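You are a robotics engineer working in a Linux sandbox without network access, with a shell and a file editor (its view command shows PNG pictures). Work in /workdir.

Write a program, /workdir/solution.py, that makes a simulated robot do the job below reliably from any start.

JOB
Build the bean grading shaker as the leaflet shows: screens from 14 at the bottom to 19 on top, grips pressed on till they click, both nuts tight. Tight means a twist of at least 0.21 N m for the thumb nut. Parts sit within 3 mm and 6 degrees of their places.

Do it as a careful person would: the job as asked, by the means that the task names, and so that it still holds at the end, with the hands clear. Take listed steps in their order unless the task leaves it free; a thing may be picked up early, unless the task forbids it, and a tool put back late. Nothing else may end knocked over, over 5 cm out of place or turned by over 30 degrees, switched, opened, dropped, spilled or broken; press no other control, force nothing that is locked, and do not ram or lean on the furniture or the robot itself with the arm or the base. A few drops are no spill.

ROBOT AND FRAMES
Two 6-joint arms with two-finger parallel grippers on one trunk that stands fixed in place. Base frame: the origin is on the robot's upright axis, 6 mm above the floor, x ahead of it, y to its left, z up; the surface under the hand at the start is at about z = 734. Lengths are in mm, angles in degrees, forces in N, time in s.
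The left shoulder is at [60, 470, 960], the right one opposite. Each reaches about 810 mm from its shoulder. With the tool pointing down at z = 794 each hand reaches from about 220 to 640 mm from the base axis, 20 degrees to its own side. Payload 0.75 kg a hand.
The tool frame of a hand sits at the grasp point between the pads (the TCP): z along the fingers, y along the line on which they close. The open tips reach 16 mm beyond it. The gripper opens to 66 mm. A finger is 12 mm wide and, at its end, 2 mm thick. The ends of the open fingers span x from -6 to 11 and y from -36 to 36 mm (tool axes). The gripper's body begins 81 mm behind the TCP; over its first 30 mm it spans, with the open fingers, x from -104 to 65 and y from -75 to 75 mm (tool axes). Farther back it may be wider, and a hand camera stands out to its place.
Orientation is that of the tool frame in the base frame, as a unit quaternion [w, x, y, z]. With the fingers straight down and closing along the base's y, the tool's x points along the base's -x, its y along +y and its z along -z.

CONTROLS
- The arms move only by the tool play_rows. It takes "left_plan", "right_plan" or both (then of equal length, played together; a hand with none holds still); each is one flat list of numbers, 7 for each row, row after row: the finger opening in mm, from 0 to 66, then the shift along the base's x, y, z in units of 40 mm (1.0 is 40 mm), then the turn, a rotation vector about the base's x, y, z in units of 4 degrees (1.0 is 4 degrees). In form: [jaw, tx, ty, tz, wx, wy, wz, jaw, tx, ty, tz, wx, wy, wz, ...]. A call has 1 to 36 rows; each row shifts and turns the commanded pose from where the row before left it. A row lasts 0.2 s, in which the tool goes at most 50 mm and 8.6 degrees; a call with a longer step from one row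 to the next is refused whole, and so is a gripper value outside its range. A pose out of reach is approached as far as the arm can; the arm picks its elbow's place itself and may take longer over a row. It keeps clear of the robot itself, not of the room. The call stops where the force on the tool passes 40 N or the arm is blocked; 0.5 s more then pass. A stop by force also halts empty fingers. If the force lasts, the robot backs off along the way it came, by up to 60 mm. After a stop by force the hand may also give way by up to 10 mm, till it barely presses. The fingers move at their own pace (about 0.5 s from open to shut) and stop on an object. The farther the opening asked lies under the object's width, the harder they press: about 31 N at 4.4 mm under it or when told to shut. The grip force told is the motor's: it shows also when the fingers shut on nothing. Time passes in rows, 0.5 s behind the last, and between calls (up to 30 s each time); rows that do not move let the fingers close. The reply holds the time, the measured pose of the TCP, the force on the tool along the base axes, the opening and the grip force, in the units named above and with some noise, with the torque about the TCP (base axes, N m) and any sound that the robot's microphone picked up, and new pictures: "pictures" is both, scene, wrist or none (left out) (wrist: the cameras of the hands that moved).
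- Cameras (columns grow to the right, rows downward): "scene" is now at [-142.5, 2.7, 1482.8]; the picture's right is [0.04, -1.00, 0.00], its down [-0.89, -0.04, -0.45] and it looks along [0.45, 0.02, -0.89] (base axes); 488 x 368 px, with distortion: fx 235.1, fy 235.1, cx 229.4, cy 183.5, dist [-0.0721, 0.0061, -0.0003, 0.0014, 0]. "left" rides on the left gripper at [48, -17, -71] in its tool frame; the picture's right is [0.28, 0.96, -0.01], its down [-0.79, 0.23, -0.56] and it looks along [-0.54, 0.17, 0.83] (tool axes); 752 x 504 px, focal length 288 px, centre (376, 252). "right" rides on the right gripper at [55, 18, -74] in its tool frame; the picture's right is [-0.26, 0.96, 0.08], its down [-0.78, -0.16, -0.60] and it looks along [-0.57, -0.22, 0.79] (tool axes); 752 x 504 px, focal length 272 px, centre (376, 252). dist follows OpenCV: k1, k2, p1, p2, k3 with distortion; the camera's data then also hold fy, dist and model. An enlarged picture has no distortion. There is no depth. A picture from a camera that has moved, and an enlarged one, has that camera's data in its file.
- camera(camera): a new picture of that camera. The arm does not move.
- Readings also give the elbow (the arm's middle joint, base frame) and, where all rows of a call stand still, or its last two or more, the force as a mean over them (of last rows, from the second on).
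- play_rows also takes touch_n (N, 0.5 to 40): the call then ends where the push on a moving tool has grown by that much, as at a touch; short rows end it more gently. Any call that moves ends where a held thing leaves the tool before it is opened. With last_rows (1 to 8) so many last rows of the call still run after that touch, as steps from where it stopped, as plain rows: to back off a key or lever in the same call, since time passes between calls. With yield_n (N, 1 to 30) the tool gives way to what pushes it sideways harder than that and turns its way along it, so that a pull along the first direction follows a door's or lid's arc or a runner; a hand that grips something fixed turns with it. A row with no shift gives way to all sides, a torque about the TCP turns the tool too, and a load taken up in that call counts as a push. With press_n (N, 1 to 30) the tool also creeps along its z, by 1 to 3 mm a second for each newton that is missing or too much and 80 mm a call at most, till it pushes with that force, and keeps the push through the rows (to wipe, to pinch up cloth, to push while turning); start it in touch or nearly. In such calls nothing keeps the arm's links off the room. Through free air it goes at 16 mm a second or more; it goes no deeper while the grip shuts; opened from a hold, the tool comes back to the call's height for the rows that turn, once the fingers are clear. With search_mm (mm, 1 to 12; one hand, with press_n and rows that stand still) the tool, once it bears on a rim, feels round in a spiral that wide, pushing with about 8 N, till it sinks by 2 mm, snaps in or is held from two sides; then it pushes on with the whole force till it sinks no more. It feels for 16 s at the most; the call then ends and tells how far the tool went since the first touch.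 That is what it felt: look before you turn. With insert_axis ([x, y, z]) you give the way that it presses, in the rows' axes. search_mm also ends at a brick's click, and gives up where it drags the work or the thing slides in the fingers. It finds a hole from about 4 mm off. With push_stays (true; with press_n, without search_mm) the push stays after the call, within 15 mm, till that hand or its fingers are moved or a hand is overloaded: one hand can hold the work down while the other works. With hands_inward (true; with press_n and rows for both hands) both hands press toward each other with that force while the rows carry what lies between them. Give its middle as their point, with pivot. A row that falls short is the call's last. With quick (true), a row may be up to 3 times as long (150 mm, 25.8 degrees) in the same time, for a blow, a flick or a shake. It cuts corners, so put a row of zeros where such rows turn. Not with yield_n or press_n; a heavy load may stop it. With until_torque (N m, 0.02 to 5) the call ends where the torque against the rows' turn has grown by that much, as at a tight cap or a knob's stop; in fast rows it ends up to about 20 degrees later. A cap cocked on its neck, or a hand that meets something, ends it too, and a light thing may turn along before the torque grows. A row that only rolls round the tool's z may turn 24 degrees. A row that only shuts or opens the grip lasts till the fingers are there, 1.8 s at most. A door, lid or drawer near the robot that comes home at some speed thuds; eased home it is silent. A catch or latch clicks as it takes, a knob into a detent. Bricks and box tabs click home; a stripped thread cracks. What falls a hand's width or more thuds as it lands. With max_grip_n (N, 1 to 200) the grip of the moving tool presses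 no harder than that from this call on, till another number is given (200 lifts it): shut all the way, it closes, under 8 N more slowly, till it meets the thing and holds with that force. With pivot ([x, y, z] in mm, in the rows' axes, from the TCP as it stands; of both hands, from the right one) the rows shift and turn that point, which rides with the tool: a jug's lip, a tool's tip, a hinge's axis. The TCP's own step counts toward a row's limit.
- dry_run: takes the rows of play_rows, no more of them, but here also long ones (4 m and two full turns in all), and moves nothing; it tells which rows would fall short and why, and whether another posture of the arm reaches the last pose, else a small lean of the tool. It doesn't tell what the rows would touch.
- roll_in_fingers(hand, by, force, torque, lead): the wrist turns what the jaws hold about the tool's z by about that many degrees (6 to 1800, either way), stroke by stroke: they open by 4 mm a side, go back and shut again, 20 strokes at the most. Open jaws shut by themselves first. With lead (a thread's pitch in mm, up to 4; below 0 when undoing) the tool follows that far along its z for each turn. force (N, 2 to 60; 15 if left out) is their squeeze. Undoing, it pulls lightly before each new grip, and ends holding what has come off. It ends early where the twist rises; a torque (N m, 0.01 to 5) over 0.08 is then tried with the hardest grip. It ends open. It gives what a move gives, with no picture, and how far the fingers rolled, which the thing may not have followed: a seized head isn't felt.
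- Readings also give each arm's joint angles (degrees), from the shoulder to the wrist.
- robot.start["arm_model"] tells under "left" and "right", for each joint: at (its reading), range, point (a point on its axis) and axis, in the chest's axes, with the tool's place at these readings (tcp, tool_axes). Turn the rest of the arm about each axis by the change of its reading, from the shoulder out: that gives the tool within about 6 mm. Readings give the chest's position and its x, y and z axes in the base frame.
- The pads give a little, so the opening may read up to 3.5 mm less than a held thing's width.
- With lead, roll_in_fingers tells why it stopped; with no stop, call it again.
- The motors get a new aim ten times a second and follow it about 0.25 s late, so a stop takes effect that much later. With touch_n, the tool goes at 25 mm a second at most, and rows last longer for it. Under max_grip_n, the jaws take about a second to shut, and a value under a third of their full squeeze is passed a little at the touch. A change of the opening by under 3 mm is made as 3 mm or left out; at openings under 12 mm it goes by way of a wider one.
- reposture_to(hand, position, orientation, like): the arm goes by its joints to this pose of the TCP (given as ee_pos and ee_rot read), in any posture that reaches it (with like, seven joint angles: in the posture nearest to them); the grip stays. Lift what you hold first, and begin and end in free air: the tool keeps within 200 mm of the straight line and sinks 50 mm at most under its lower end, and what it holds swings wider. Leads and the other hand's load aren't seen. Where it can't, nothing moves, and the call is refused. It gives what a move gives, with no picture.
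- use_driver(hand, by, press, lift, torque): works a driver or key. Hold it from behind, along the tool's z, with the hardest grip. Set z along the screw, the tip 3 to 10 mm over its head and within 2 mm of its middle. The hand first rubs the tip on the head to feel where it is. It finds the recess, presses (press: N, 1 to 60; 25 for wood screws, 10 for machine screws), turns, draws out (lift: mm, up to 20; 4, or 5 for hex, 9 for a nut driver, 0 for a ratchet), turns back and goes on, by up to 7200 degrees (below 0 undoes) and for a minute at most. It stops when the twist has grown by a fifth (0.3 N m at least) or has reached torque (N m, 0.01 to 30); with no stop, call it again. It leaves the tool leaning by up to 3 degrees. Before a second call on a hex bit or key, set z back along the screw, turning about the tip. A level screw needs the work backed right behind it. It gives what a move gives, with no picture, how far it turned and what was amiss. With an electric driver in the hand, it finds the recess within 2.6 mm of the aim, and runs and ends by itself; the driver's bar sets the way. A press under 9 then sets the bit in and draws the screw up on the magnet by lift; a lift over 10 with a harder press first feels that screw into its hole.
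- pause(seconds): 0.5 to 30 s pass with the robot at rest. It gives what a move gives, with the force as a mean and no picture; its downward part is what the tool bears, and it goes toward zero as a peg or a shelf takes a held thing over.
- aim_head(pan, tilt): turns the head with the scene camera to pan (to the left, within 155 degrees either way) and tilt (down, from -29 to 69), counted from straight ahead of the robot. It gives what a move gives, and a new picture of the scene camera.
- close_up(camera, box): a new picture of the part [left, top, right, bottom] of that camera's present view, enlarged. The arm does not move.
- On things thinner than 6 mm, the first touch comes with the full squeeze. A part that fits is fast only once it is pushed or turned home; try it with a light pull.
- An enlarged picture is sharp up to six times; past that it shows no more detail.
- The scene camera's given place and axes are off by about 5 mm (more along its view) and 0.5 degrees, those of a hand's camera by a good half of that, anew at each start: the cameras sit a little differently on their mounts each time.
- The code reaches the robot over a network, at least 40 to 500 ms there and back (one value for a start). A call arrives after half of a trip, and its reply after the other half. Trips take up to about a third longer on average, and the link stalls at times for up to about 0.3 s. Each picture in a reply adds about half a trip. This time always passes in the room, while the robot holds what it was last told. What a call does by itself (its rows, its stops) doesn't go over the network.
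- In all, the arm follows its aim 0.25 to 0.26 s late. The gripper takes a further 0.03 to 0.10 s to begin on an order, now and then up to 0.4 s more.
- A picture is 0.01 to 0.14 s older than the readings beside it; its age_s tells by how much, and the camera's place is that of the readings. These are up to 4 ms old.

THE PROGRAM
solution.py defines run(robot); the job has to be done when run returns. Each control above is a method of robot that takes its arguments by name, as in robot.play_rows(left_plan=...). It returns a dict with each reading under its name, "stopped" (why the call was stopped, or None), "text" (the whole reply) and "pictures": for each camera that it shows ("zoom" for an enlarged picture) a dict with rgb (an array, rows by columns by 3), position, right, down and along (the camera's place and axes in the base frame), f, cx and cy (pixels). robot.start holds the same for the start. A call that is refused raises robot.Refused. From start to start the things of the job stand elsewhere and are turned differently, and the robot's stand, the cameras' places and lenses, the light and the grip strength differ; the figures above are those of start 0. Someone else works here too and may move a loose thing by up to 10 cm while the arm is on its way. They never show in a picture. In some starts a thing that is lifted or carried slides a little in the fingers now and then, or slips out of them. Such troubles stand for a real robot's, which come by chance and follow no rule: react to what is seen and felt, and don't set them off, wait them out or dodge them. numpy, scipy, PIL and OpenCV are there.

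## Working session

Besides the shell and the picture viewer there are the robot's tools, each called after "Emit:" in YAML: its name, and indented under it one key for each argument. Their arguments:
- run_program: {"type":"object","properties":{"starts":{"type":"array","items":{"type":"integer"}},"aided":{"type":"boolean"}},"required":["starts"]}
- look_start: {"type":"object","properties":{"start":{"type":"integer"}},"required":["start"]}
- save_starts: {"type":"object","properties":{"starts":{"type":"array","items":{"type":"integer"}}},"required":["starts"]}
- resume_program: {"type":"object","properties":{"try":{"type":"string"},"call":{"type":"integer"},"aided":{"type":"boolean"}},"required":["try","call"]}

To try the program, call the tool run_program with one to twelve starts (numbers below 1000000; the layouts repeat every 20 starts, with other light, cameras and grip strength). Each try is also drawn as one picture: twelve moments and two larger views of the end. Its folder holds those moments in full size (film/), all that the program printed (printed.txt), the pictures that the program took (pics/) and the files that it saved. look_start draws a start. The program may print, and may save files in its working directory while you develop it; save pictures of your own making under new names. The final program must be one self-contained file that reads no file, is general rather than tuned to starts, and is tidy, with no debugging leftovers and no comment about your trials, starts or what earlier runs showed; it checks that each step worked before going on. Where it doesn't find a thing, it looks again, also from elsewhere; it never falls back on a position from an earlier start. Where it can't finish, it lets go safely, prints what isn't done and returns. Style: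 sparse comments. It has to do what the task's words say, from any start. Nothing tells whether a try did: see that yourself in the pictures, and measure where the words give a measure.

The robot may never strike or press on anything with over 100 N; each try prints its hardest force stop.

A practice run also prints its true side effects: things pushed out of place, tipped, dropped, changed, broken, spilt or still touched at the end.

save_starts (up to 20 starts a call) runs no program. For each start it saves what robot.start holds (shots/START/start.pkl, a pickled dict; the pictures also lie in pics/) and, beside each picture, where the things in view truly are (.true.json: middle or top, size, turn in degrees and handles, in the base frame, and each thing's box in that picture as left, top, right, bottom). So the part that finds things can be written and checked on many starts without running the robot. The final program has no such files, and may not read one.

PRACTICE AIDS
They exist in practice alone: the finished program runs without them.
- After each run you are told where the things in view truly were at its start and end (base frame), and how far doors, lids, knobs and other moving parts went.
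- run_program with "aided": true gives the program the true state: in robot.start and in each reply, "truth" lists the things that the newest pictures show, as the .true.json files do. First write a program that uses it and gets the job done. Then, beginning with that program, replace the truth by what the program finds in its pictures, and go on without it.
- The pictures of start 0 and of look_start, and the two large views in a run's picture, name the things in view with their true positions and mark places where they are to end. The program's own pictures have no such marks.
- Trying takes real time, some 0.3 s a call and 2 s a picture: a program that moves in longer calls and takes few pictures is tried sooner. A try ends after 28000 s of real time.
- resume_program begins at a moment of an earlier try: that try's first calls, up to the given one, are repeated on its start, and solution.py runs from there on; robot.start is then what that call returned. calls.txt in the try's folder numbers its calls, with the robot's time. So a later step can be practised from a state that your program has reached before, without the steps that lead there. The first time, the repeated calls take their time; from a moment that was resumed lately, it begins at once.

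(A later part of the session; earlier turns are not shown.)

```bash
cd /workdir && cat src/d_arm.py src/c_parts.py
```

```text
# ---------------------------------------------------------------- one arm

# Spread of the joint offsets, the sag, the camera's mount and the shoulder's place against the work.
ERROR_SPREAD = np.r_[rad([.8, 1, 1, 2.2, 2.5, 2.5]), rad([.01, .3, .5, 2, 2, 2]), 3, 3, 3, rad([.3, .3, .3]),
                     8, 8, 10, rad([.3, .3, .6])]
STIFFNESS = 1000 * np.array([43, 265, 227, 35, 37, 10.])
WORK = pose([450, 0, 800])


def camera_pose(picture):
    U, _, V = np.linalg.svd(np.array([picture['right'], picture['down'], picture['along']]).T)
    return pose(picture['position'], U @ V)


def read_pose(reply, side):
    return pose(reply[side + '_ee_pos'], Rotation.from_quat(np.roll(reply[side + '_ee_rot'], -1)).as_matrix())


def twist(x):
    return pose(x[:3], rot(x[3:6]))


def own_weight(side, q):
    elbow, wrist, T, axes = chain(side, q)
    S = SHOULDER[side]
    levers = np.array([.3 * S + .7 * elbow, (elbow + wrist) / 2, apply(T, [-8, 0, -115])])[:, None] \
        - [S, S, elbow, wrist, wrist, wrist]
    masses = np.array([[.8] * 2 + [0] * 4, [.75] * 3 + [0] * 3, [.9] * 6])
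    return 9.81e-3 * np.sum(masses * (levers[..., 0] * axes[:, 1] - levers[..., 1] * axes[:, 0]), 0)


def friction_band(side, q):
    """How far the command has to lead each joint to move it backward (first row) or forward."""
    load = own_weight(side, q)
    middle = -load * [0, .185, .1, 1.2, .3, 0]
    half = [.13, .32, .4, .1, .13, .2] + np.abs(load) * [0, .088, 0, 0, 0, 0]
    return rad([middle - half, middle + half])


def forearm_pose(tool, q):
    return pose(apply(tool, -HAND * Z), rz(q[0]) @ ry(q[1] + q[2] + np.pi))


class Trouble(Exception):
    pass


class Arm:
    def __init__(self, robot, side):
        self.robot, self.side, self.sign = robot, side, 1 if side == 'left' else -1
        self.mount = inv(read_pose(robot.start, side)) @ camera_pose(robot.start['pictures'][side])
        self.tool = Frame(np.eye(4), None, hand_body(self.mount))
        self.fingers = [Frame(np.eye(4), self.tool, [finger(sign)]) for sign in (-1, 1)]
        self.camera = Frame(self.mount, self.tool)
        self.error, self.sightings, self.trim = np.zeros(24), [], np.eye(4)
        self.forearm = Frame(np.eye(4), None, [prism(42, (0, 115)), prism(28, (115, FORE))])
        self.links = [self.tool, self.forearm, *self.fingers]
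        self.jaw, self.held, self.bias, self.heard = 66.0, None, np.zeros(6), ''
        self.corners = np.vstack([s.corners for link in (self.tool, *self.fingers) for s in link.shapes])
        self.home = pose([330, 470 * self.sign, 1080], rz(rad(-65 * self.sign)) @ DOWN)
        self.aim = self.other = None
        self.read(robot.start)

    @property
    def parked(self):
        return gap(self.home, self.tool.T)[0] < 45

    def sync(self):
        """Makes the commanded pose the measured one."""
        self.aim = read_pose(self.reply, self.side)
        position, orientation, like = (self.reply[self.side + key] for key in ('_ee_pos', '_ee_rot', '_joint angles'))
        with suppress(self.robot.Refused):
            self.read(self.robot.reposture_to(hand=self.side, position=position, orientation=orientation, like=like))

    def read(self, reply):
        self.reply = reply
        self.heard += str(reply.get('heard') or '')
        self.q = inverse(self.side, read_pose(reply, self.side), None)
        self.width = reply[self.side + '_gripper_width']
        self.force, self.moment = (np.array(reply[self.side + key]) for key in ('_ft_force', '_moment'))
        self.tool.T = self.place(self.q)
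        self.forearm.T = forearm_pose(self.tool.T, self.q)
        for frame, sign in zip(self.fingers, (-1, 1)):
            frame.local = pose(sign * Y * self.width / 2)

    def modelled(self, q):
        e = self.error
        return WORK @ twist(e[18:]) @ inv(WORK) @ forward(self.side, q + e[:6] + e[6:12] * own_weight(self.side, q))

    def place(self, q):
        """Where the tool truly is at these joint readings."""
        return self.trim @ self.modelled(q)

    def solve(self, T, margin=4):
        """The joint readings at which the tool truly is at T, or None."""
        e = self.error
        q = inverse(self.side, WORK @ inv(self.trim @ WORK @ twist(e[18:])) @ T, margin - 5)
        if q is None:
            return None
        q = q - e[:6]
        q = q - e[6:12] * own_weight(self.side, q - e[6:12] * own_weight(self.side, q))
        return q if allowed(q, margin) else None

    def calibrate(self):
        """Fits the error model to the camera poses seen so far; returns the misfit."""
        for _ in range(5):
            H, b = np.diag(ERROR_SPREAD ** -2), -self.error / ERROR_SPREAD ** 2
            misfit = -b @ self.error
            for age, (q, seen, covariance) in enumerate(reversed(self.sightings)):
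                T = self.modelled(q)
                C = T @ self.mount @ twist(self.error[12:])
                miss = inv(C) @ seen.T
                miss = np.r_[miss[:3, 3], rotvec(miss)]
                J = carry(C, T) @ jacobian(self.side, q + self.error[:6])
                J = np.hstack([J, J * own_weight(self.side, q), np.eye(6), carry(C, WORK)])
                weight = np.linalg.inv(covariance + np.diag([.7] * 3 + [rad(.17)] * 3) ** 2 * (1 + age / 20))
                size = miss @ weight @ miss
                weight /= 1 + size / 20 if self.error.any() else 1
                H, b, misfit = H + J.T @ weight @ J, b + J.T @ weight @ miss, misfit + 20 * np.log1p(size / 20)
            self.error = self.error + np.linalg.solve(H, b)
        self.camera.local, self.trim = self.mount @ twist(self.error[12:]), np.eye(4)
        self.tool.T = self.place(self.q)
        return misfit

    def rows(self, poses):
        rows = []
        for T in poses:
            mm, degrees = gap(T, self.aim)
            n = int(max(mm / 48, degrees / 8.3)) + 1
            shift = np.round((T[:3, 3] - self.aim[:3, 3]) / n, 1)
            turn = np.round(deg(rotvec(T[:3, :3] @ self.aim[:3, :3].T)) / n, 2)
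            rows += [[self.jaw, *shift / 40, *turn / 4]] * n
            self.aim = pose(self.aim[:3, 3] + n * shift, rot(n * rad(turn)) @ self.aim[:3, :3])
        return rows

    def play(self, rows, **options):
        for i in range(0, len(rows), 36):
            plan = {self.side + '_plan': [float(v) for row in rows[i:i + 36] for v in row]}
            self.read(self.robot.play_rows(**plan, **options))
            fault = self.reply['stopped'] or ('out of reach' in self.reply['text'] and f'the {self.side} arm fell short')
            if fault:
                self.aim = self.other.aim = None  # A stop resets the commanded poses of both arms.
                raise Trouble(fault)

    def follow(self, path, pace=25, free=True, push=0):
        """Moves through joint waypoints, leading each joint by its friction band and by a downward push in N."""
        if not path:
            return
        if self.aim is None:
            self.sync()
        steps = [self.q]
        for goal in path:
            move = jacobian(self.side, (steps[-1] + goal) / 2) @ (goal - steps[-1])
            length = max(norm(move[:3]), 4.5 * deg(norm(move[3:])))
            steps += list(np.linspace(steps[-1], goal, int(length / pace) + 2)[1:])
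        for _ in range(int(np.log2(1 + min(length, pace) / 6))):
            steps.insert(-1, (steps[-2] + steps[-1]) / 2)
        poses = []
        for a, b in zip(steps, steps[1:]):
            way = np.sign(b - a) * (np.abs(b - a) > rad([.02, .02, .03, .08, .08, .15]))
            band = friction_band(self.side, b)
            lead = np.select([way < 0, way > 0], band, band.mean(0)) - push * jacobian(self.side, b)[2] / STIFFNESS
            poses.append(forward(self.side, b + self.bias + lead))
        self.play(self.rows(poses + poses[-1:]))
        if free:
            self.bias = (self.bias + .35 * (steps[-1] - self.q).clip(-rad(.6), rad(.6))).clip(-rad(3), rad(3))

    def path(self, poses):
        """Joint waypoints through these poses, as far as the arm gets without swinging a joint round."""
        path = [self.q]
        for T in poses:
            q = self.solve(T, -3)
            if q is None or np.abs(q - path[-1]).max() > 1.5:
                break
            path.append(q)
        return path[1:]

    def line(self, T, whole=True):
        mm, degrees = gap(self.tool.T, T)
        n = int(max(mm, 3 * degrees) / 15) + 1
        path = self.path([blend(self.tool.T, T, (k + 1) / n) for k in range(n)])
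        if whole and len(path) < n:
            raise Trouble('a pose is out of reach')
        return path

    def settle(self, T, within=1.0, tries=4):
        """Goes straight to T and corrects till the readings agree."""
        for _ in range(tries):
            if norm((T[:3, 3] - self.tool.p) * [1, 1, .4]) < within and gap(T, self.tool.T)[1] < .4 + .5 * within:
                break
            self.follow(self.line(T), 15)

    def lower(self, T, start, end, slack=4):
        """Goes down from `start` to `end` mm over T in short steps; returns whether the tool kept up."""
        for height in [*np.arange(start, end + 1, -9), end]:
            self.follow(self.line(shifted(T, height * Z)), 5, False)
            if self.tool.p[2] - T[2, 3] > height + slack:
                return False
        return True

    def leave(self, shifts):
        """Goes through these shifts from where the tool is, as far as the arm reaches."""
        T = self.tool.T
        for shift in shifts:
            self.follow(self.line(shifted(T, shift), False), 15)

    def grip(self, opening, squeeze=200):
        self.jaw = float(np.clip(opening, 0, 66))
        self.play([[self.jaw, 0, 0, 0, 0, 0, 0]] * (2 if squeeze > 30 else 10), max_grip_n=squeeze)

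    def stroke(self, axis, pieces, opening, wary):
        """Turns what it grips piece by piece, lets go and turns back; returns the jaw's changes and the top twist."""
        hold, back, changes, twists = inv(axis) @ self.tool.T, [self.q], [], []
        for angles in pieces:
            path, width = self.path([axis @ pose(R=rz(-rad(a))) @ hold for a in angles]), self.width
            self.follow(path, 25, False, 4)
            back += path
            changes.append(self.width - width)
            twists.append(self.moment @ self.tool.T[:3, 2] / self.tool.T[2, 2])
            if wary and (abs(changes[-1]) > .05 or twists[-1] > .26):
                break
        self.grip(opening)
        self.follow(back[::-1], 36)
        return changes, max(twists)

    def has(self, part):
        return self.jaw == 0 and max(.7, part.width - 4.5) < self.width < part.width + 3


# ---------------------------------------------------------------- the kit and the hand

ROD_X, ROD_TOP, ROD_STEP, PIN_X, PIN_TOP, BOARD = 65.6, 278.8, 238.0, 100.2, 37.6, 15.9
RIM, WALL, DRUM, SPIGOT = 47.9, 2.2, 34.7, 7.2
PROFILES = {
    'screen': [(0, 0, 0), (43, 0, 0), (45, SPIGOT, 0), (RIM, SPIGOT, 1), (RIM, DRUM, 1), (RIM - WALL, DRUM, 1),
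               (RIM - WALL, 9.4, 1), (0, 9.4, 0)],
    'pan': [(0, 0, 0), (43, 0, 0), (45, SPIGOT, 0), (RIM, SPIGOT, 1), (RIM, DRUM, 1), (46.1, DRUM, 1),
            (46.1, 8.3, 0), (0, 8.3, 0)],
    'lid': [(0, 0, 0), (43, 0, 0), (45, SPIGOT, 0), (RIM, SPIGOT, 0), (RIM, 10.4, 1), (11.1, 10.4, 1),
            (11.1, 30.2, 1), (0, 30.2, 0)],
    'buffer': [(3.9, 0, 0), (10.45, 0, 1), (10.45, 14.8, 1), (3.9, 14.8, 1), (3.9, 0, 0)],
    'nut': [(3.7, 0, 0), (13.35, 0, 1), (13.35, 14.9, 1), (3.7, 14.9, 1), (3.7, 0, 0)],
    'grip': [(0, 20, 0), (4.8, 20, 0), (4.8, 0, 1), (12.5, 0, 1), (12.5, 24, 0), (15.5, 29, 0), (15.5, 43, 0),
             (12, 48, 1), (0, 48, 0)],
    'ring': [(48.4, BOARD, 0), (48.4, 25, 1), (45.6, 25, 1), (45.6, BOARD, 0)],
    'rod': [(6.65, BOARD, 0), (6.65, ROD_STEP, 1), (3.6, ROD_STEP, 1), (3.6, ROD_TOP - .9, 0), (2.7, ROD_TOP, 1),
            (0, ROD_TOP, 0)],
    'pin': [(4.75, BOARD, 0), (4.75, PIN_TOP - 2.4, 0), (3.3, PIN_TOP, 1), (0, PIN_TOP, 0)],
    'hole': [(4.3, 13, 1), (4.3, 0, 0)]}


def shapes_of(kind, scale):
    def lathe(name, x=0.0):
        return Lathe(np.array(PROFILES[name]) * [scale, scale, 1], x * scale)

    def slab(x, y, z):
        return box(*np.array([(-x, x), (-y, y), (0, z)]) * scale, BOX_LINES)

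    if kind == 'bar':
        return [slab(81.7, 12.55, 13), lathe('hole', -ROD_X), lathe('hole', ROD_X)]
    if kind == 'base':
        return [slab(120.2, 59.2, BOARD), lathe('ring'), lathe('rod', -ROD_X), lathe('rod', ROD_X),
                lathe('pin', -PIN_X), lathe('pin', PIN_X)]
    return [lathe(kind)]


KIT = [('pan', 'catch pan', 'pale'), ('screen', 'screen 14', 'blue'), ('screen', 'screen 15', 'red'),
       ('screen', 'screen 16', 'yellow'), ('screen', 'screen 17', 'green'), ('screen', 'screen 18', 'dark'),
       ('screen', 'screen 19', 'pale'), ('base', 'base', 'wood'), ('lid', 'lid', 'pale'), ('bar', 'clamp bar', 'pale'),
       ('grip', 'grip', 'dark'), ('grip', 'grip', 'dark'), ('buffer', 'buffer', 'red'), ('buffer', 'buffer', 'red'),
       ('nut', 'thumb nut', 'yellow'), ('nut', 'thumb nut', 'yellow')]
LOOSE_FITS = ('pan', 'screen', 'lid', 'bar')
TABLE = 738.0  # The work frame is laid through the table top; each arm's place in it is measured.


def rings(*rows):
    a = np.linspace(0, 2 * np.pi, 24, endpoint=False)
    return np.vstack([np.c_[r * np.cos(a), r * np.sin(a), z + 0 * a] for r, z in rows])


# Points that show a part's own colour, and points that are much darker.
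SKINS = {
    'pan': (rings((48, 14), (48, 30), (45.4, 18), (45.4, 29)), None),
    'screen': (rings((48, 14), (48, 30), (45.4, 18), (45.4, 29)), None),
    'base': (rings((20, 16), (35, 16), (55, 16)), None),
    'lid': (rings((28, 10.5), (40, 10.5)), rings((6, 30.3))),
    'bar': (np.array([(x, y, 13.1) for x in range(-50, 51, 10) for y in (-6, 6)]), None),
    'grip': (rings((12.6, 7), (12.6, 17), (15.6, 34), (15.6, 41), (8, 48.1)), None),
    'buffer': (rings((7.5, 14.9), (10.5, 8)), rings((1.5, 14.9))),
    'nut': (rings((9, 15), (13.4, 8)), rings((1.5, 15)))}


# The width between the pads, and how high over a part's foot the fingertips stay.
HOLDS = {'pan': (WALL, 14), 'screen': (WALL, 14), 'lid': (22.2, 13.5), 'bar': (25.1, 2), 'grip': (31, 26),
         'buffer': (20.9, 2.5), 'nut': (26.7, 2.5)}


class Part(Frame):
    def __init__(self, kind, name, colour, scale, T):
        super().__init__(T)
        self.kind, self.name, self.colour = kind, name, colour
        self.sure = {'nut': .75, 'buffer': .75, 'base': .45, 'bar': .55}.get(kind, .6)
        self.squeeze = 5 if kind == 'buffer' else 200  # A hard grip pinches the rubber's bore shut.
        self.hold, self.turned = None, 0.0
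        self.resize(scale)

    def resize(self, scale):
        self.scale, self.shapes = scale, shapes_of(self.kind, scale)
        self.points = np.vstack([s.cloud(6) for s in self.shapes])
        self.height = self.points[:, 2].max()
        self.radius = np.abs(self.points[:, 1]).max()
        self.width = HOLDS.get(self.kind, (0,))[0] * scale
        self.hull = self.shapes[0] if self.kind == 'bar' else prism(self.radius, (0, self.height))

    @property
    def middle(self):
        return apply(self.T, Z * self.height / 2)

    def footing(self, spots):
        """How far spots on the table lie outside the part's outline."""
        d = (spots - self.middle) * [1, 1, 0]
        half = self.points[:, 0].max() - self.radius
        return norm(d - np.outer(np.clip(d @ self.T[:3, 0], -half, half), self.T[:3, 0]), axis=1) - self.radius

    def resting(self, tilt, yaw):
        """The pose in which it lies on a top at height 0, with its middle over the origin."""
        R = rz(rad(yaw)) @ rot(X * rad(tilt))
        middle = R[:, 2] * self.height / 2
        return pose([-middle[0], -middle[1], -(self.points @ R[2]).min()], R)

    def rests(self, fallen=False):
        if self.kind == 'base':
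            return [self.resting(0, yaw) for yaw in range(-135, -44, 3)]
        if self.kind == 'bar':
            return [shifted(self.resting(0, yaw), (3 if fallen else 5) * Z) for yaw in range(-180, 0, 4)]
        if self.kind == 'grip':
            return [self.resting(0, 0), self.resting(180, 0)] + [self.resting(84, yaw) for yaw in range(0, 360, 15)]
        if self.kind in ('nut', 'buffer') and fallen:
            return [self.resting(0, 0)] + [self.resting(90, yaw) for yaw in range(-170, 0, 20)]
        return [self.resting(0, 0)]

    def sliding(self, mm, degrees):
        """Its freedom on the table; the bar may also lean on its ribs."""
        lean = self.kind == 'bar'
        return Free(self, [mm, mm, lean * min(mm, 4)], [lean * degrees, lean * degrees, degrees], pose(self.middle))


def finger(sign):
    rows = [(16, -4, 10.5, -.3, 2.5), (-30, -19, 19, 3.8, 23), (-50, -27, 28, 5.8, 27), (-72, -20, 20, 8, 27)]
    return Hull([(x, sign * y, z) for z, x0, x1, y0, y1 in rows for x in (x0, x1) for y in (y0, y1)])


def prism(radius, zs):
    a = np.arange(12) * np.pi / 6
    return Hull([(x, y, z) for x, y in 1.02 * radius * np.c_[np.cos(a), np.sin(a)] for z in zs])


def hand_body(mount):
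    lens = apply(mount, box((-14, 14), (-14, 14), (-24, -1)).corners)
    arm = [(x, mount[1, 3] + y, -108) for x in (20, 60) for y in (-12, 12)]
    motor = [(x, y, z) for x, z in ((20, -94), (20, -143), (-104, -94), (-120, -111), (-120, -143)) for y in (-25, 25)]
    return [box((-22, 22), (-77, 77), (-95, -72)), box((-36, 33), (-77, 77), (-103, -93)),
            Hull(motor), prism(45, (-235, -140)), Hull(np.vstack([lens, arm]))]
```

```bash
cd /workdir && cat src/g_plan.py
```

```text
# ---------------------------------------------------------------- planning

PAD, TIPS = np.array([2.5, 0, 10]), np.array([(-5, 0, 16), (11, 0, 16)])
HOVER, PLAY = 55, 9


class Seat(Frame):
    """Where a part belongs on the base, and how far it slides on before it gets there."""

    def __init__(self, base, name, x, z, top):
        super().__init__(pose(np.array([x, 0, z]) * base.scale), base, name=name)
        self.depth, self.part = (top - z) * base.scale, None
        self.caught = self.done = False

    def over(self, height, yaw=0.0):
        return self.T @ pose(height * Z, rz(yaw))

    def offset(self, part):
        return (part.p - self.p) * [1, 1, 0]

    def height(self, part):
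        """How far the highest point of the part's foot is over the seat."""
        T = inv(self.T) @ part.T
        return T[2, 3] + np.hypot(T[2, 0] * part.points[:, 0].max(), T[2, 1] * part.radius) * .8

    def near(self, part):
        return self.name == part.name and norm(self.offset(part)) < 25 and part.p[2] > self.p[2] - 6

    def bears(self, part):
        return self.near(part) and norm(self.offset(part)) < 3.5 and self.height(part) < self.depth - 2.5

    def approach(self, part):
        """Shifts from the seat that lead in: drums come from the front, between the rods."""
        if part.radius < 20:
            return [(self.depth + 32) * Z, (self.depth + 12) * Z]
        up = max(self.depth + 17, TABLE + 55 - self.p[2]) * Z
        return [up + 8 * Z - 85 * self.T[:3, 1], up - 35 * self.T[:3, 1], up]


def hold(kind, lean, offset=np.zeros(3)):
    R = ry(-rad(lean)) @ DOWN
    lowest = R[2] @ PAD - 9 if kind == 'grip' else (TIPS @ R[2]).min()
    if kind in ('screen', 'pan'):
        offset = offset + 6 * R[0, 2] * X + np.interp(abs(lean), [0, 24, 40, 56], [1, 4.5, 7.5, 10.5]) * Z
    return pose(offset - R @ PAD * [1, 1, 0] + (HOLDS[kind][1] - lowest) * Z, R)


def holds(part):
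    """Tool poses in the part's frame, before any turn about its axis, each with its cost."""
    offsets = {'bar': np.outer([0, 20, -20, 38, -38], X)}.get(part.kind, [0 * X])
    if part.kind in ('screen', 'pan'):
        offsets = [side * (RIM - WALL / 2) * part.scale * Y for side in (1, -1)]
    tilt = deg(np.arccos(part.T[2, 2].clip(-1, 1)))
    found = [((.6 * lean ** 2 + .4 * (abs(lean) - tilt) ** 2) / 2000 + abs(offset[0]) / 40, hold(part.kind, lean, offset))
             for lean in [*range(-136, 137, 8), -44, 44, 52, 60] for offset in offsets if abs(abs(lean) - tilt) < 66]
    return sorted(found, key=lambda item: item[0])


def pokes(part):
    """Tool poses with the shut fingertips on the part's top, each with its cost."""
    leans = [(lean, ry(-rad(lean)) @ DOWN) for lean in (0, 20, -20, 32, -32, 44, -44, 52, -52, 60)]
    return [(lean ** 2 / 1000, pose(part.height * Z - R @ [4 + 5 * np.sign(lean), 0, 16], R)) for lean, R in leans]


def turns(part):
    return rad([0, 180] if part.kind == 'bar' else np.arange(0, 360, 10))


def awkward(q):
    if q is None:
        return np.inf
    room = np.minimum((q - Q_MIN) / rad([20, 20, 48, 55, 25, 25]), (Q_MAX - q) / rad([20, 18, 20, 55, 25, 25]))
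    return (1 - room).clip(0) ** 2 @ [3, 3, 8, 3, 3, 2]


def body_room(arm, q):
    """How far the hand stays from the robot's deck and from the feet of its arms."""
    x, y, z = apply(forward(arm.side, q), arm.corners).T
    r = np.hypot(x - 60, np.abs(y) - 470)
    return np.min(np.maximum([x - 175, r - 130, r - 100], [z - 865, z - 900, z - 1100]))


def clearance(arm, q, jaw, points, load=None, floor=TABLE):
    """The least room round the hand, and round the fingers and their load, up to 40 mm."""
    T = arm.place(q)
    solids = [(T, s, 0) for s in arm.tool.shapes] + [(forearm_pose(T, q), s, 0) for s in arm.forearm.shapes]
    solids += [(shifted(T, sign * jaw / 2 * T[:3, 1]), f.shapes[0], 1) for f, sign in zip(arm.fingers, (-1, 1))]
    solids += [(T @ load[0], load[1], 1)] if load else []
    middles = np.array([apply(A, s.middle) for A, s, _ in solids])
    near = cdist(middles, points) < [[s.reach + 40] for _, s, _ in solids]
    room = [min(40, 3 * body_room(arm, q) - 5), 40]
    for (A, s, fine), close in zip(solids, near):
        if close.any():
            room[fine] = min(room[fine], s.distance((points[close] - A[:3, 3]) @ A[:3, :3]).min())
        if floor > TABLE or not fine:
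            room[fine] = min(room[fine], (s.corners @ A[2, :3]).min() + A[2, 3] - floor)
    return room


def cheapest(arm, options, jaw, points, load=None, limit=np.inf):
    """Of several lists of tool poses, the cost and the number of the one that is easiest to go through."""
    best = (limit, None)
    first = [awkward(arm.solve(poses[-1])) for poses in options]
    for i in np.argsort(first):
        if first[i] >= best[0]:
            break
        path = [arm.solve(T) for T in reversed(options[i])]
        strain, crowding = max(map(awkward, path)), 0
        if strain >= best[0] or np.ptp(path, axis=0).max() > 2.5:
            continue
        for q in path:
            if strain + crowding >= best[0]:
                break
            body, fine = clearance(arm, q, jaw, points, load)
            crowding = max(crowding, (max(0, 26 - min(body, 2.2 * fine)) / 9) ** 2 if body > 4 and fine > -1 else np.inf)
        if strain + crowding < best[0]:
            best = (strain + crowding, i)
    return best


class Planner(Cell):
    def obstacles(self, arm, *ignored):
        clouds = [apply(p.T, p.points) for p in self.parts if p not in ignored and p is not arm.held]
        return np.vstack(clouds + [self.clutter])

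    def way_out(self, part):
        """Shifts that lead to a part where it lies, on the table or on the base."""
        for seat in self.seats:
            if seat.near(part):
                return [d + 20 * Z for d in seat.approach(part)]
        return [HOVER * Z]

    def picking(self, arm, part, G, limit=np.inf):
        """The cost of the best way to take hold like G, and G turned accordingly."""
        turned = [pose(R=rz(a)) @ G for a in turns(part)]
        if abs(part.T[2, 2]) < .7:
            level = np.arctan2(part.T[2, 1], part.T[2, 0]) + np.arctan2(G[0, 1], G[1, 1])
            turned = [pose(R=rz(level + a)) @ G for a in (0, np.pi)]
        options = [[shifted(part.T @ H, d) for d in [*self.way_out(part), 0]] for H in turned]
        cost, i = cheapest(arm, options, part.width + PLAY, self.obstacles(arm, part), None, limit)
        return (np.inf, None) if i is None else (cost, turned[i])

    def placing(self, arm, part, G, seat, limit=np.inf):
        """The cost of the best way to the seat for a part held like G, and the part's yaw there."""
        beneath = [s.part for s in self.seats if s.part and abs(s.local[0, 3]) < 1]
        points = self.obstacles(arm, part, *beneath)
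        points = points[(points[:, 2] > seat.p[2] + 12) | (self.base.footing(points) > 25)]
        bores = apply(seat.T, [-ROD_X * X * self.scale, ROD_X * X * self.scale] if part.kind == 'bar' else [0 * X])
        load = None if part.radius < 20 else (inv(G), part.hull)
        if part.kind != 'bar':
            points = points[cdist(points[:, :2], bores[:, :2]).min(1) > 8]
        twists = rad([0, 50] if part.kind == 'nut' else [0])
        options = [[shifted(seat.over(0, yaw) @ G, d) for d in seat.approach(part)]
                   + [seat.over(0, yaw - a) @ G for a in twists] for yaw in turns(part)]
        cost, i = cheapest(arm, options, part.width + 12, points, load, limit)
        return (np.inf, None) if i is None else (cost, turns(part)[i])

    def plan(self, part, seat, variety=0):
        """The cost, the arm and the hold that bring a part to its seat best."""
        best = (np.inf, None, None)
        for (cost, G), arm in product(holds(part), self.arms):
            cost += self.rng.uniform(0, variety)
            pick, H = self.picking(arm, part, G, (best[0] - cost) / .6)
            if H is not None:
                cost += .6 * pick
                cost += self.placing(arm, part, G, seat, best[0] - cost)[0]
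                best = min(best, (cost, arm, H), key=lambda item: item[0])
        return best

    def touching(self, part, seat, options):
        """The cost, the arm and the best of the given tool poses at a part on its seat, in the seat's frame."""
        best = (np.inf, None, None)
        for (cost, G), arm in product(options, self.arms):
            strain, yaw = self.placing(arm, part, G, seat, best[0] - cost)
            if yaw is not None:
                best = (cost + strain, arm, pose(R=rz(yaw)) @ G)
        return best

    def sweep(self, nut, seat):
        """The arm, the hold and the clockwise run of yaws with which a nut on its rod is best turned."""
        points = self.obstacles(self.arms[0], nut)
        points, runs = points[norm((points - seat.p)[:, :2], axis=1) > 13], []
        for arm, lean in product(self.arms, (0, 16, 24, 32, 40, 48, -32, -48)):
            G, yaws, last = hold('nut', lean), [], None
            for yaw in rad(np.arange(720, 0, -10)):
                T = seat.over(4, yaw) @ G
                q = arm.solve(T) if cheapest(arm, [[T]], nut.width + 14, points)[0] < 2.5 else None
                yaws = yaws[-15:] + [yaw] if q is not None and last is not None and norm(q - last) < 1 else [yaw]
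                runs.append((len(yaws) - abs(lean) / 5 - awkward(q), arm, G, yaws))
                last = q
        return max(runs, key=lambda run: run[0])[1:]

    def nudging(self, lid, seat):
        """The arm, a tool pose beside the lid's rim and the direction from which the lid is best pushed to the middle."""
        points = self.obstacles(self.arms[0], *[p for p in self.shaker() if p.kind in ('screen', 'lid')])
        leans = (0, 20, -20, 36, -36, 50, -50, -68)
        turned = [rz(rad(yaw)) @ ry(rad(lean)) @ DOWN for yaw in range(0, 360, 15) for lean in leans]
        best = (np.inf, None, None, None)
        for angle, arm in product((0, 15, -15, 30, -30, 45, -45, 60, -60), self.arms):
            side = rz(rad(angle)) @ unit(seat.offset(lid))
            rim = lid.p + lid.radius * side + 2 * Z
            options = [[pose(rim + shift - R @ [3, 0, 16], R) for shift in (45 * side + 30 * Z, 16 * side, 2 * side)]
                       for R in turned if R[:, 2] @ side < .05]
            cost, i = cheapest(arm, options, 0, points, None, best[0] - (angle / 25) ** 2)
            if i is not None:
                best = (cost + (angle / 25) ** 2, arm, options[i][1], side)
        return best[1:]

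    def free_places(self, part, count, margin=14):
        """Some poses in which the part could be laid on bare table."""
        spots = self.rng.permutation(table_spots(14, left=440))
        rests = [part.resting(84 * (part.kind == 'grip'), yaw) for yaw in self.rng.uniform(0, 360, 40)]
        poses = [shifted(rests[i % 40], spot) for i, spot in enumerate(spots)]
        free = np.ones(len(spots), bool)
        for x in np.array([-1, 0, 1]) * (part.points[:, 0].max() - part.radius):
            P = spots + x * np.array(poses)[:, :3, 0]
            gaps = [p.footing(P) - 6 for p in self.parts if p is not part] + [KDTree(self.uneven).query(P)[0]]
            free &= np.min(gaps, 0) > max(part.radius, 25) + margin
        return [poses[i] for i in np.flatnonzero(free)[:count]]

    def relay(self, part, seat, limit, hemmed=None):
        """The arm, the hold and a free place by way of which a part gets to its seat within a cost, freeing `hemmed`."""
        def few(costs):
            ranked = sorted(costs, key=lambda item: item[0])
            return [item for arm in self.arms for item in [c for c in ranked if c[1] is arm and c[0] < limit][:5]]

        def easiest(ways, limit):
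            best = (np.inf, None, None)
            for cost, arm, G in ways:
                cost += .6 * self.picking(arm, part, G, (min(limit, best[0]) - cost) / .6)[0]
                best = min(best, (cost, arm, G), key=lambda item: item[0])
            return best

        start, best = part.T, None
        firsts = [(arm, self.picking(arm, part, G)) for (_, G), arm in product(holds(part), self.arms)]
        firsts = few([(.6 * cost + 1.5 * (1 + (start @ G)[2, 2]), arm, G) for arm, (cost, G) in firsts if G is not None])
        count = (220 if part.kind in ('grip', 'bar') else 35) * (3 if limit > 15 else 1)
        places = self.free_places(part, 900, -1) if hemmed else self.free_places(part, count)
        part.T = part.resting(84 * (part.kind == 'grip'), 0)
        lasts = few([(cost + self.placing(arm, part, G, seat)[0], arm, G)
                     for (cost, G), arm in product(holds(part), self.arms)])
        for part.T in places:
            cost = easiest(lasts, limit)[0] + gap(start, part.T)[0] / 400
            first, arm, G = easiest(firsts, limit - cost)
            if hemmed and cost + first < limit:
                cost += self.access(hemmed, limit)
            if cost + first < limit:
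                limit, best = cost + first, (arm, G, part.T)
        part.T = start
        return best

    def access(self, part, limit, without=None):
        """The least cost of picking a part up where it lies, up to a limit."""
        parts, self.parts = self.parts, [p for p in self.parts if not p.rides_on(without)]
        for (_, G), arm in product(holds(part), self.arms):
            limit = min(limit, self.picking(arm, part, G, limit)[0])
        self.parts = parts
        return limit

    def hindrances(self, part):
        """A part's neighbours, those first without which it would be easiest to pick up."""
        gaps = {p: p.footing(part.middle[None])[0] for p in self.parts if p is not part and p.parent is None}
        return sorted([p for p in gaps if gaps[p] < 180], key=lambda p: self.access(part, 30, p) + gaps[p] / 25)

    def towing(self, part, seat):
        """The arm, a grip's seat, the hold and the shift with which the shaker is best drawn out of a part's way."""
        start, best = self.base.T, (25, None)
        others = [apply(inv(start) @ p.T, p.points) for p in self.parts if not p.rides_on(self.base)]
        others = np.vstack([apply(inv(start), self.uneven[self.base.footing(self.uneven) > 45]) * [1, 1.5, 0], *others])
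        for handle in [s for s in self.seats if s.name == 'grip' and s.done]:
            for length in range(60, 211, 30):
                shift = length * np.sign(handle.local[0, 3]) * start[:3, 0]
                if self.base.shapes[0].distance(others - shift @ start[:3, :3]).min() < 8:
                    break
                self.base.T = shifted(start, shift)
                cost, self.base.T = self.plan(part, seat)[0] + length / 100 + abs(self.base.p[1]) / 20, start
                points = self.obstacles(self.arms[0], *self.shaker())
                for (strain, G), arm in product(holds(handle.part), self.arms):
                    first, H = self.picking(arm, handle.part, G, best[0] - cost - strain)
                    if H is not None:
                        way = [shifted(handle.T @ H, share * shift) for share in np.linspace(0, 1, 6)]
                        total = cost + strain + first + cheapest(arm, [way], handle.part.width + 14, points)[0]
                        best = min(best, (total, (arm, handle, H, shift)), key=lambda item: item[0])
        self.base.T = start
        return best[1]

    def route(self, arm, goal):
        """Joint waypoints that lead round everything on the table."""
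        points, load = self.obstacles(arm), arm.held and (arm.held.local, arm.held.hull)
        lever = np.array([520, 480, 380, 170, 220, 130])

        def room(q):
            return min(clearance(arm, q, max(arm.jaw, arm.width), points, load, TABLE + 25))

        ends = [(q, room(q) - 3) for q in (arm.q, goal)]

        def clear(q):
            return room(q) >= min(22, *[least + .12 * norm((q - end) * lever) for end, least in ends])

        def passable(a, b):
            steps = np.linspace(a, b, int(norm((b - a) * lever) / 22) + 3)[1:-1]
            return all(clear(q) for q in self.rng.permutation(steps))

        if passable(arm.q, goal):
            return [goal]
        exits = [arm.solve(shifted(T, length * unit(way))) for T in (arm.place(arm.q), arm.place(goal))
                 for way in (Z, -X, arm.sign * Y, -T[:3, 2], arm.sign * Y - X) for length in (50, 120, 240)]
        exits = [q for q in exits if q is not None and clear(q)]
        for count in (120, 400, 800):
            samples = arm.q + self.rng.uniform(-.3, 1.3, (count, 1)).clip(0, 1) * (goal - arm.q)
            samples += self.rng.normal(size=(count, 6)) * self.rng.uniform(.3, 1.2, (count, 1)) * rad(22)
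            free = exits + [q for q in samples if allowed(q, 6) and room(q) > 24]
            nodes = np.array([arm.q, goal] + [q for q in free if min(chain(arm.side, q)[1][0], arm.place(q)[0, 3]) > 190])
            length, tested = cdist(nodes * lever, nodes * lever) + 60, set()
            for _ in range(700):
                total, before = dijkstra(length, indices=1, return_predecessors=True)
                if total[0] > 1e5:
                    break
                path = [0]
                while path[-1] != 1:
                    path.append(before[path[-1]])
                for i, j in zip(path, path[1:]):
                    if (i, j) not in tested and not passable(nodes[i], nodes[j]):
                        length[i, j] = length[j, i] = 1e6
                        break
                    tested.add((i, j))
                else:
                    return list(nodes[path[1:]])
        raise Trouble(f'the {arm.side} arm finds no free way')

    def travel(self, arm, T):
        arm.trim = np.eye(4)
        goal = arm.solve(T, 0)
        if goal is None:
            raise Trouble('a pose is out of reach')
        arm.follow(self.route(arm, goal), 22 if arm.held else 32)


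def seats_on(base):
    """The places of all parts, in the order of the leaflet."""
    stack = [row[1] for row in KIT[:7]] + ['lid']
    rows = [('grip', x, BOARD + .8, PIN_TOP) for x in (-PIN_X, PIN_X)]
    rows += [(name, 0, 17.4 + 27 * level, 25 + 27 * level) for level, name in enumerate(stack)]
    rows += [('clamp bar', 0, ROD_STEP, ROD_TOP)]
    rows += [(name, x, z, ROD_TOP) for name, z in (('buffer', 251.6), ('thumb nut', 267.1)) for x in (-ROD_X, ROD_X)]
    return [Seat(base, *row) for row in rows]
```

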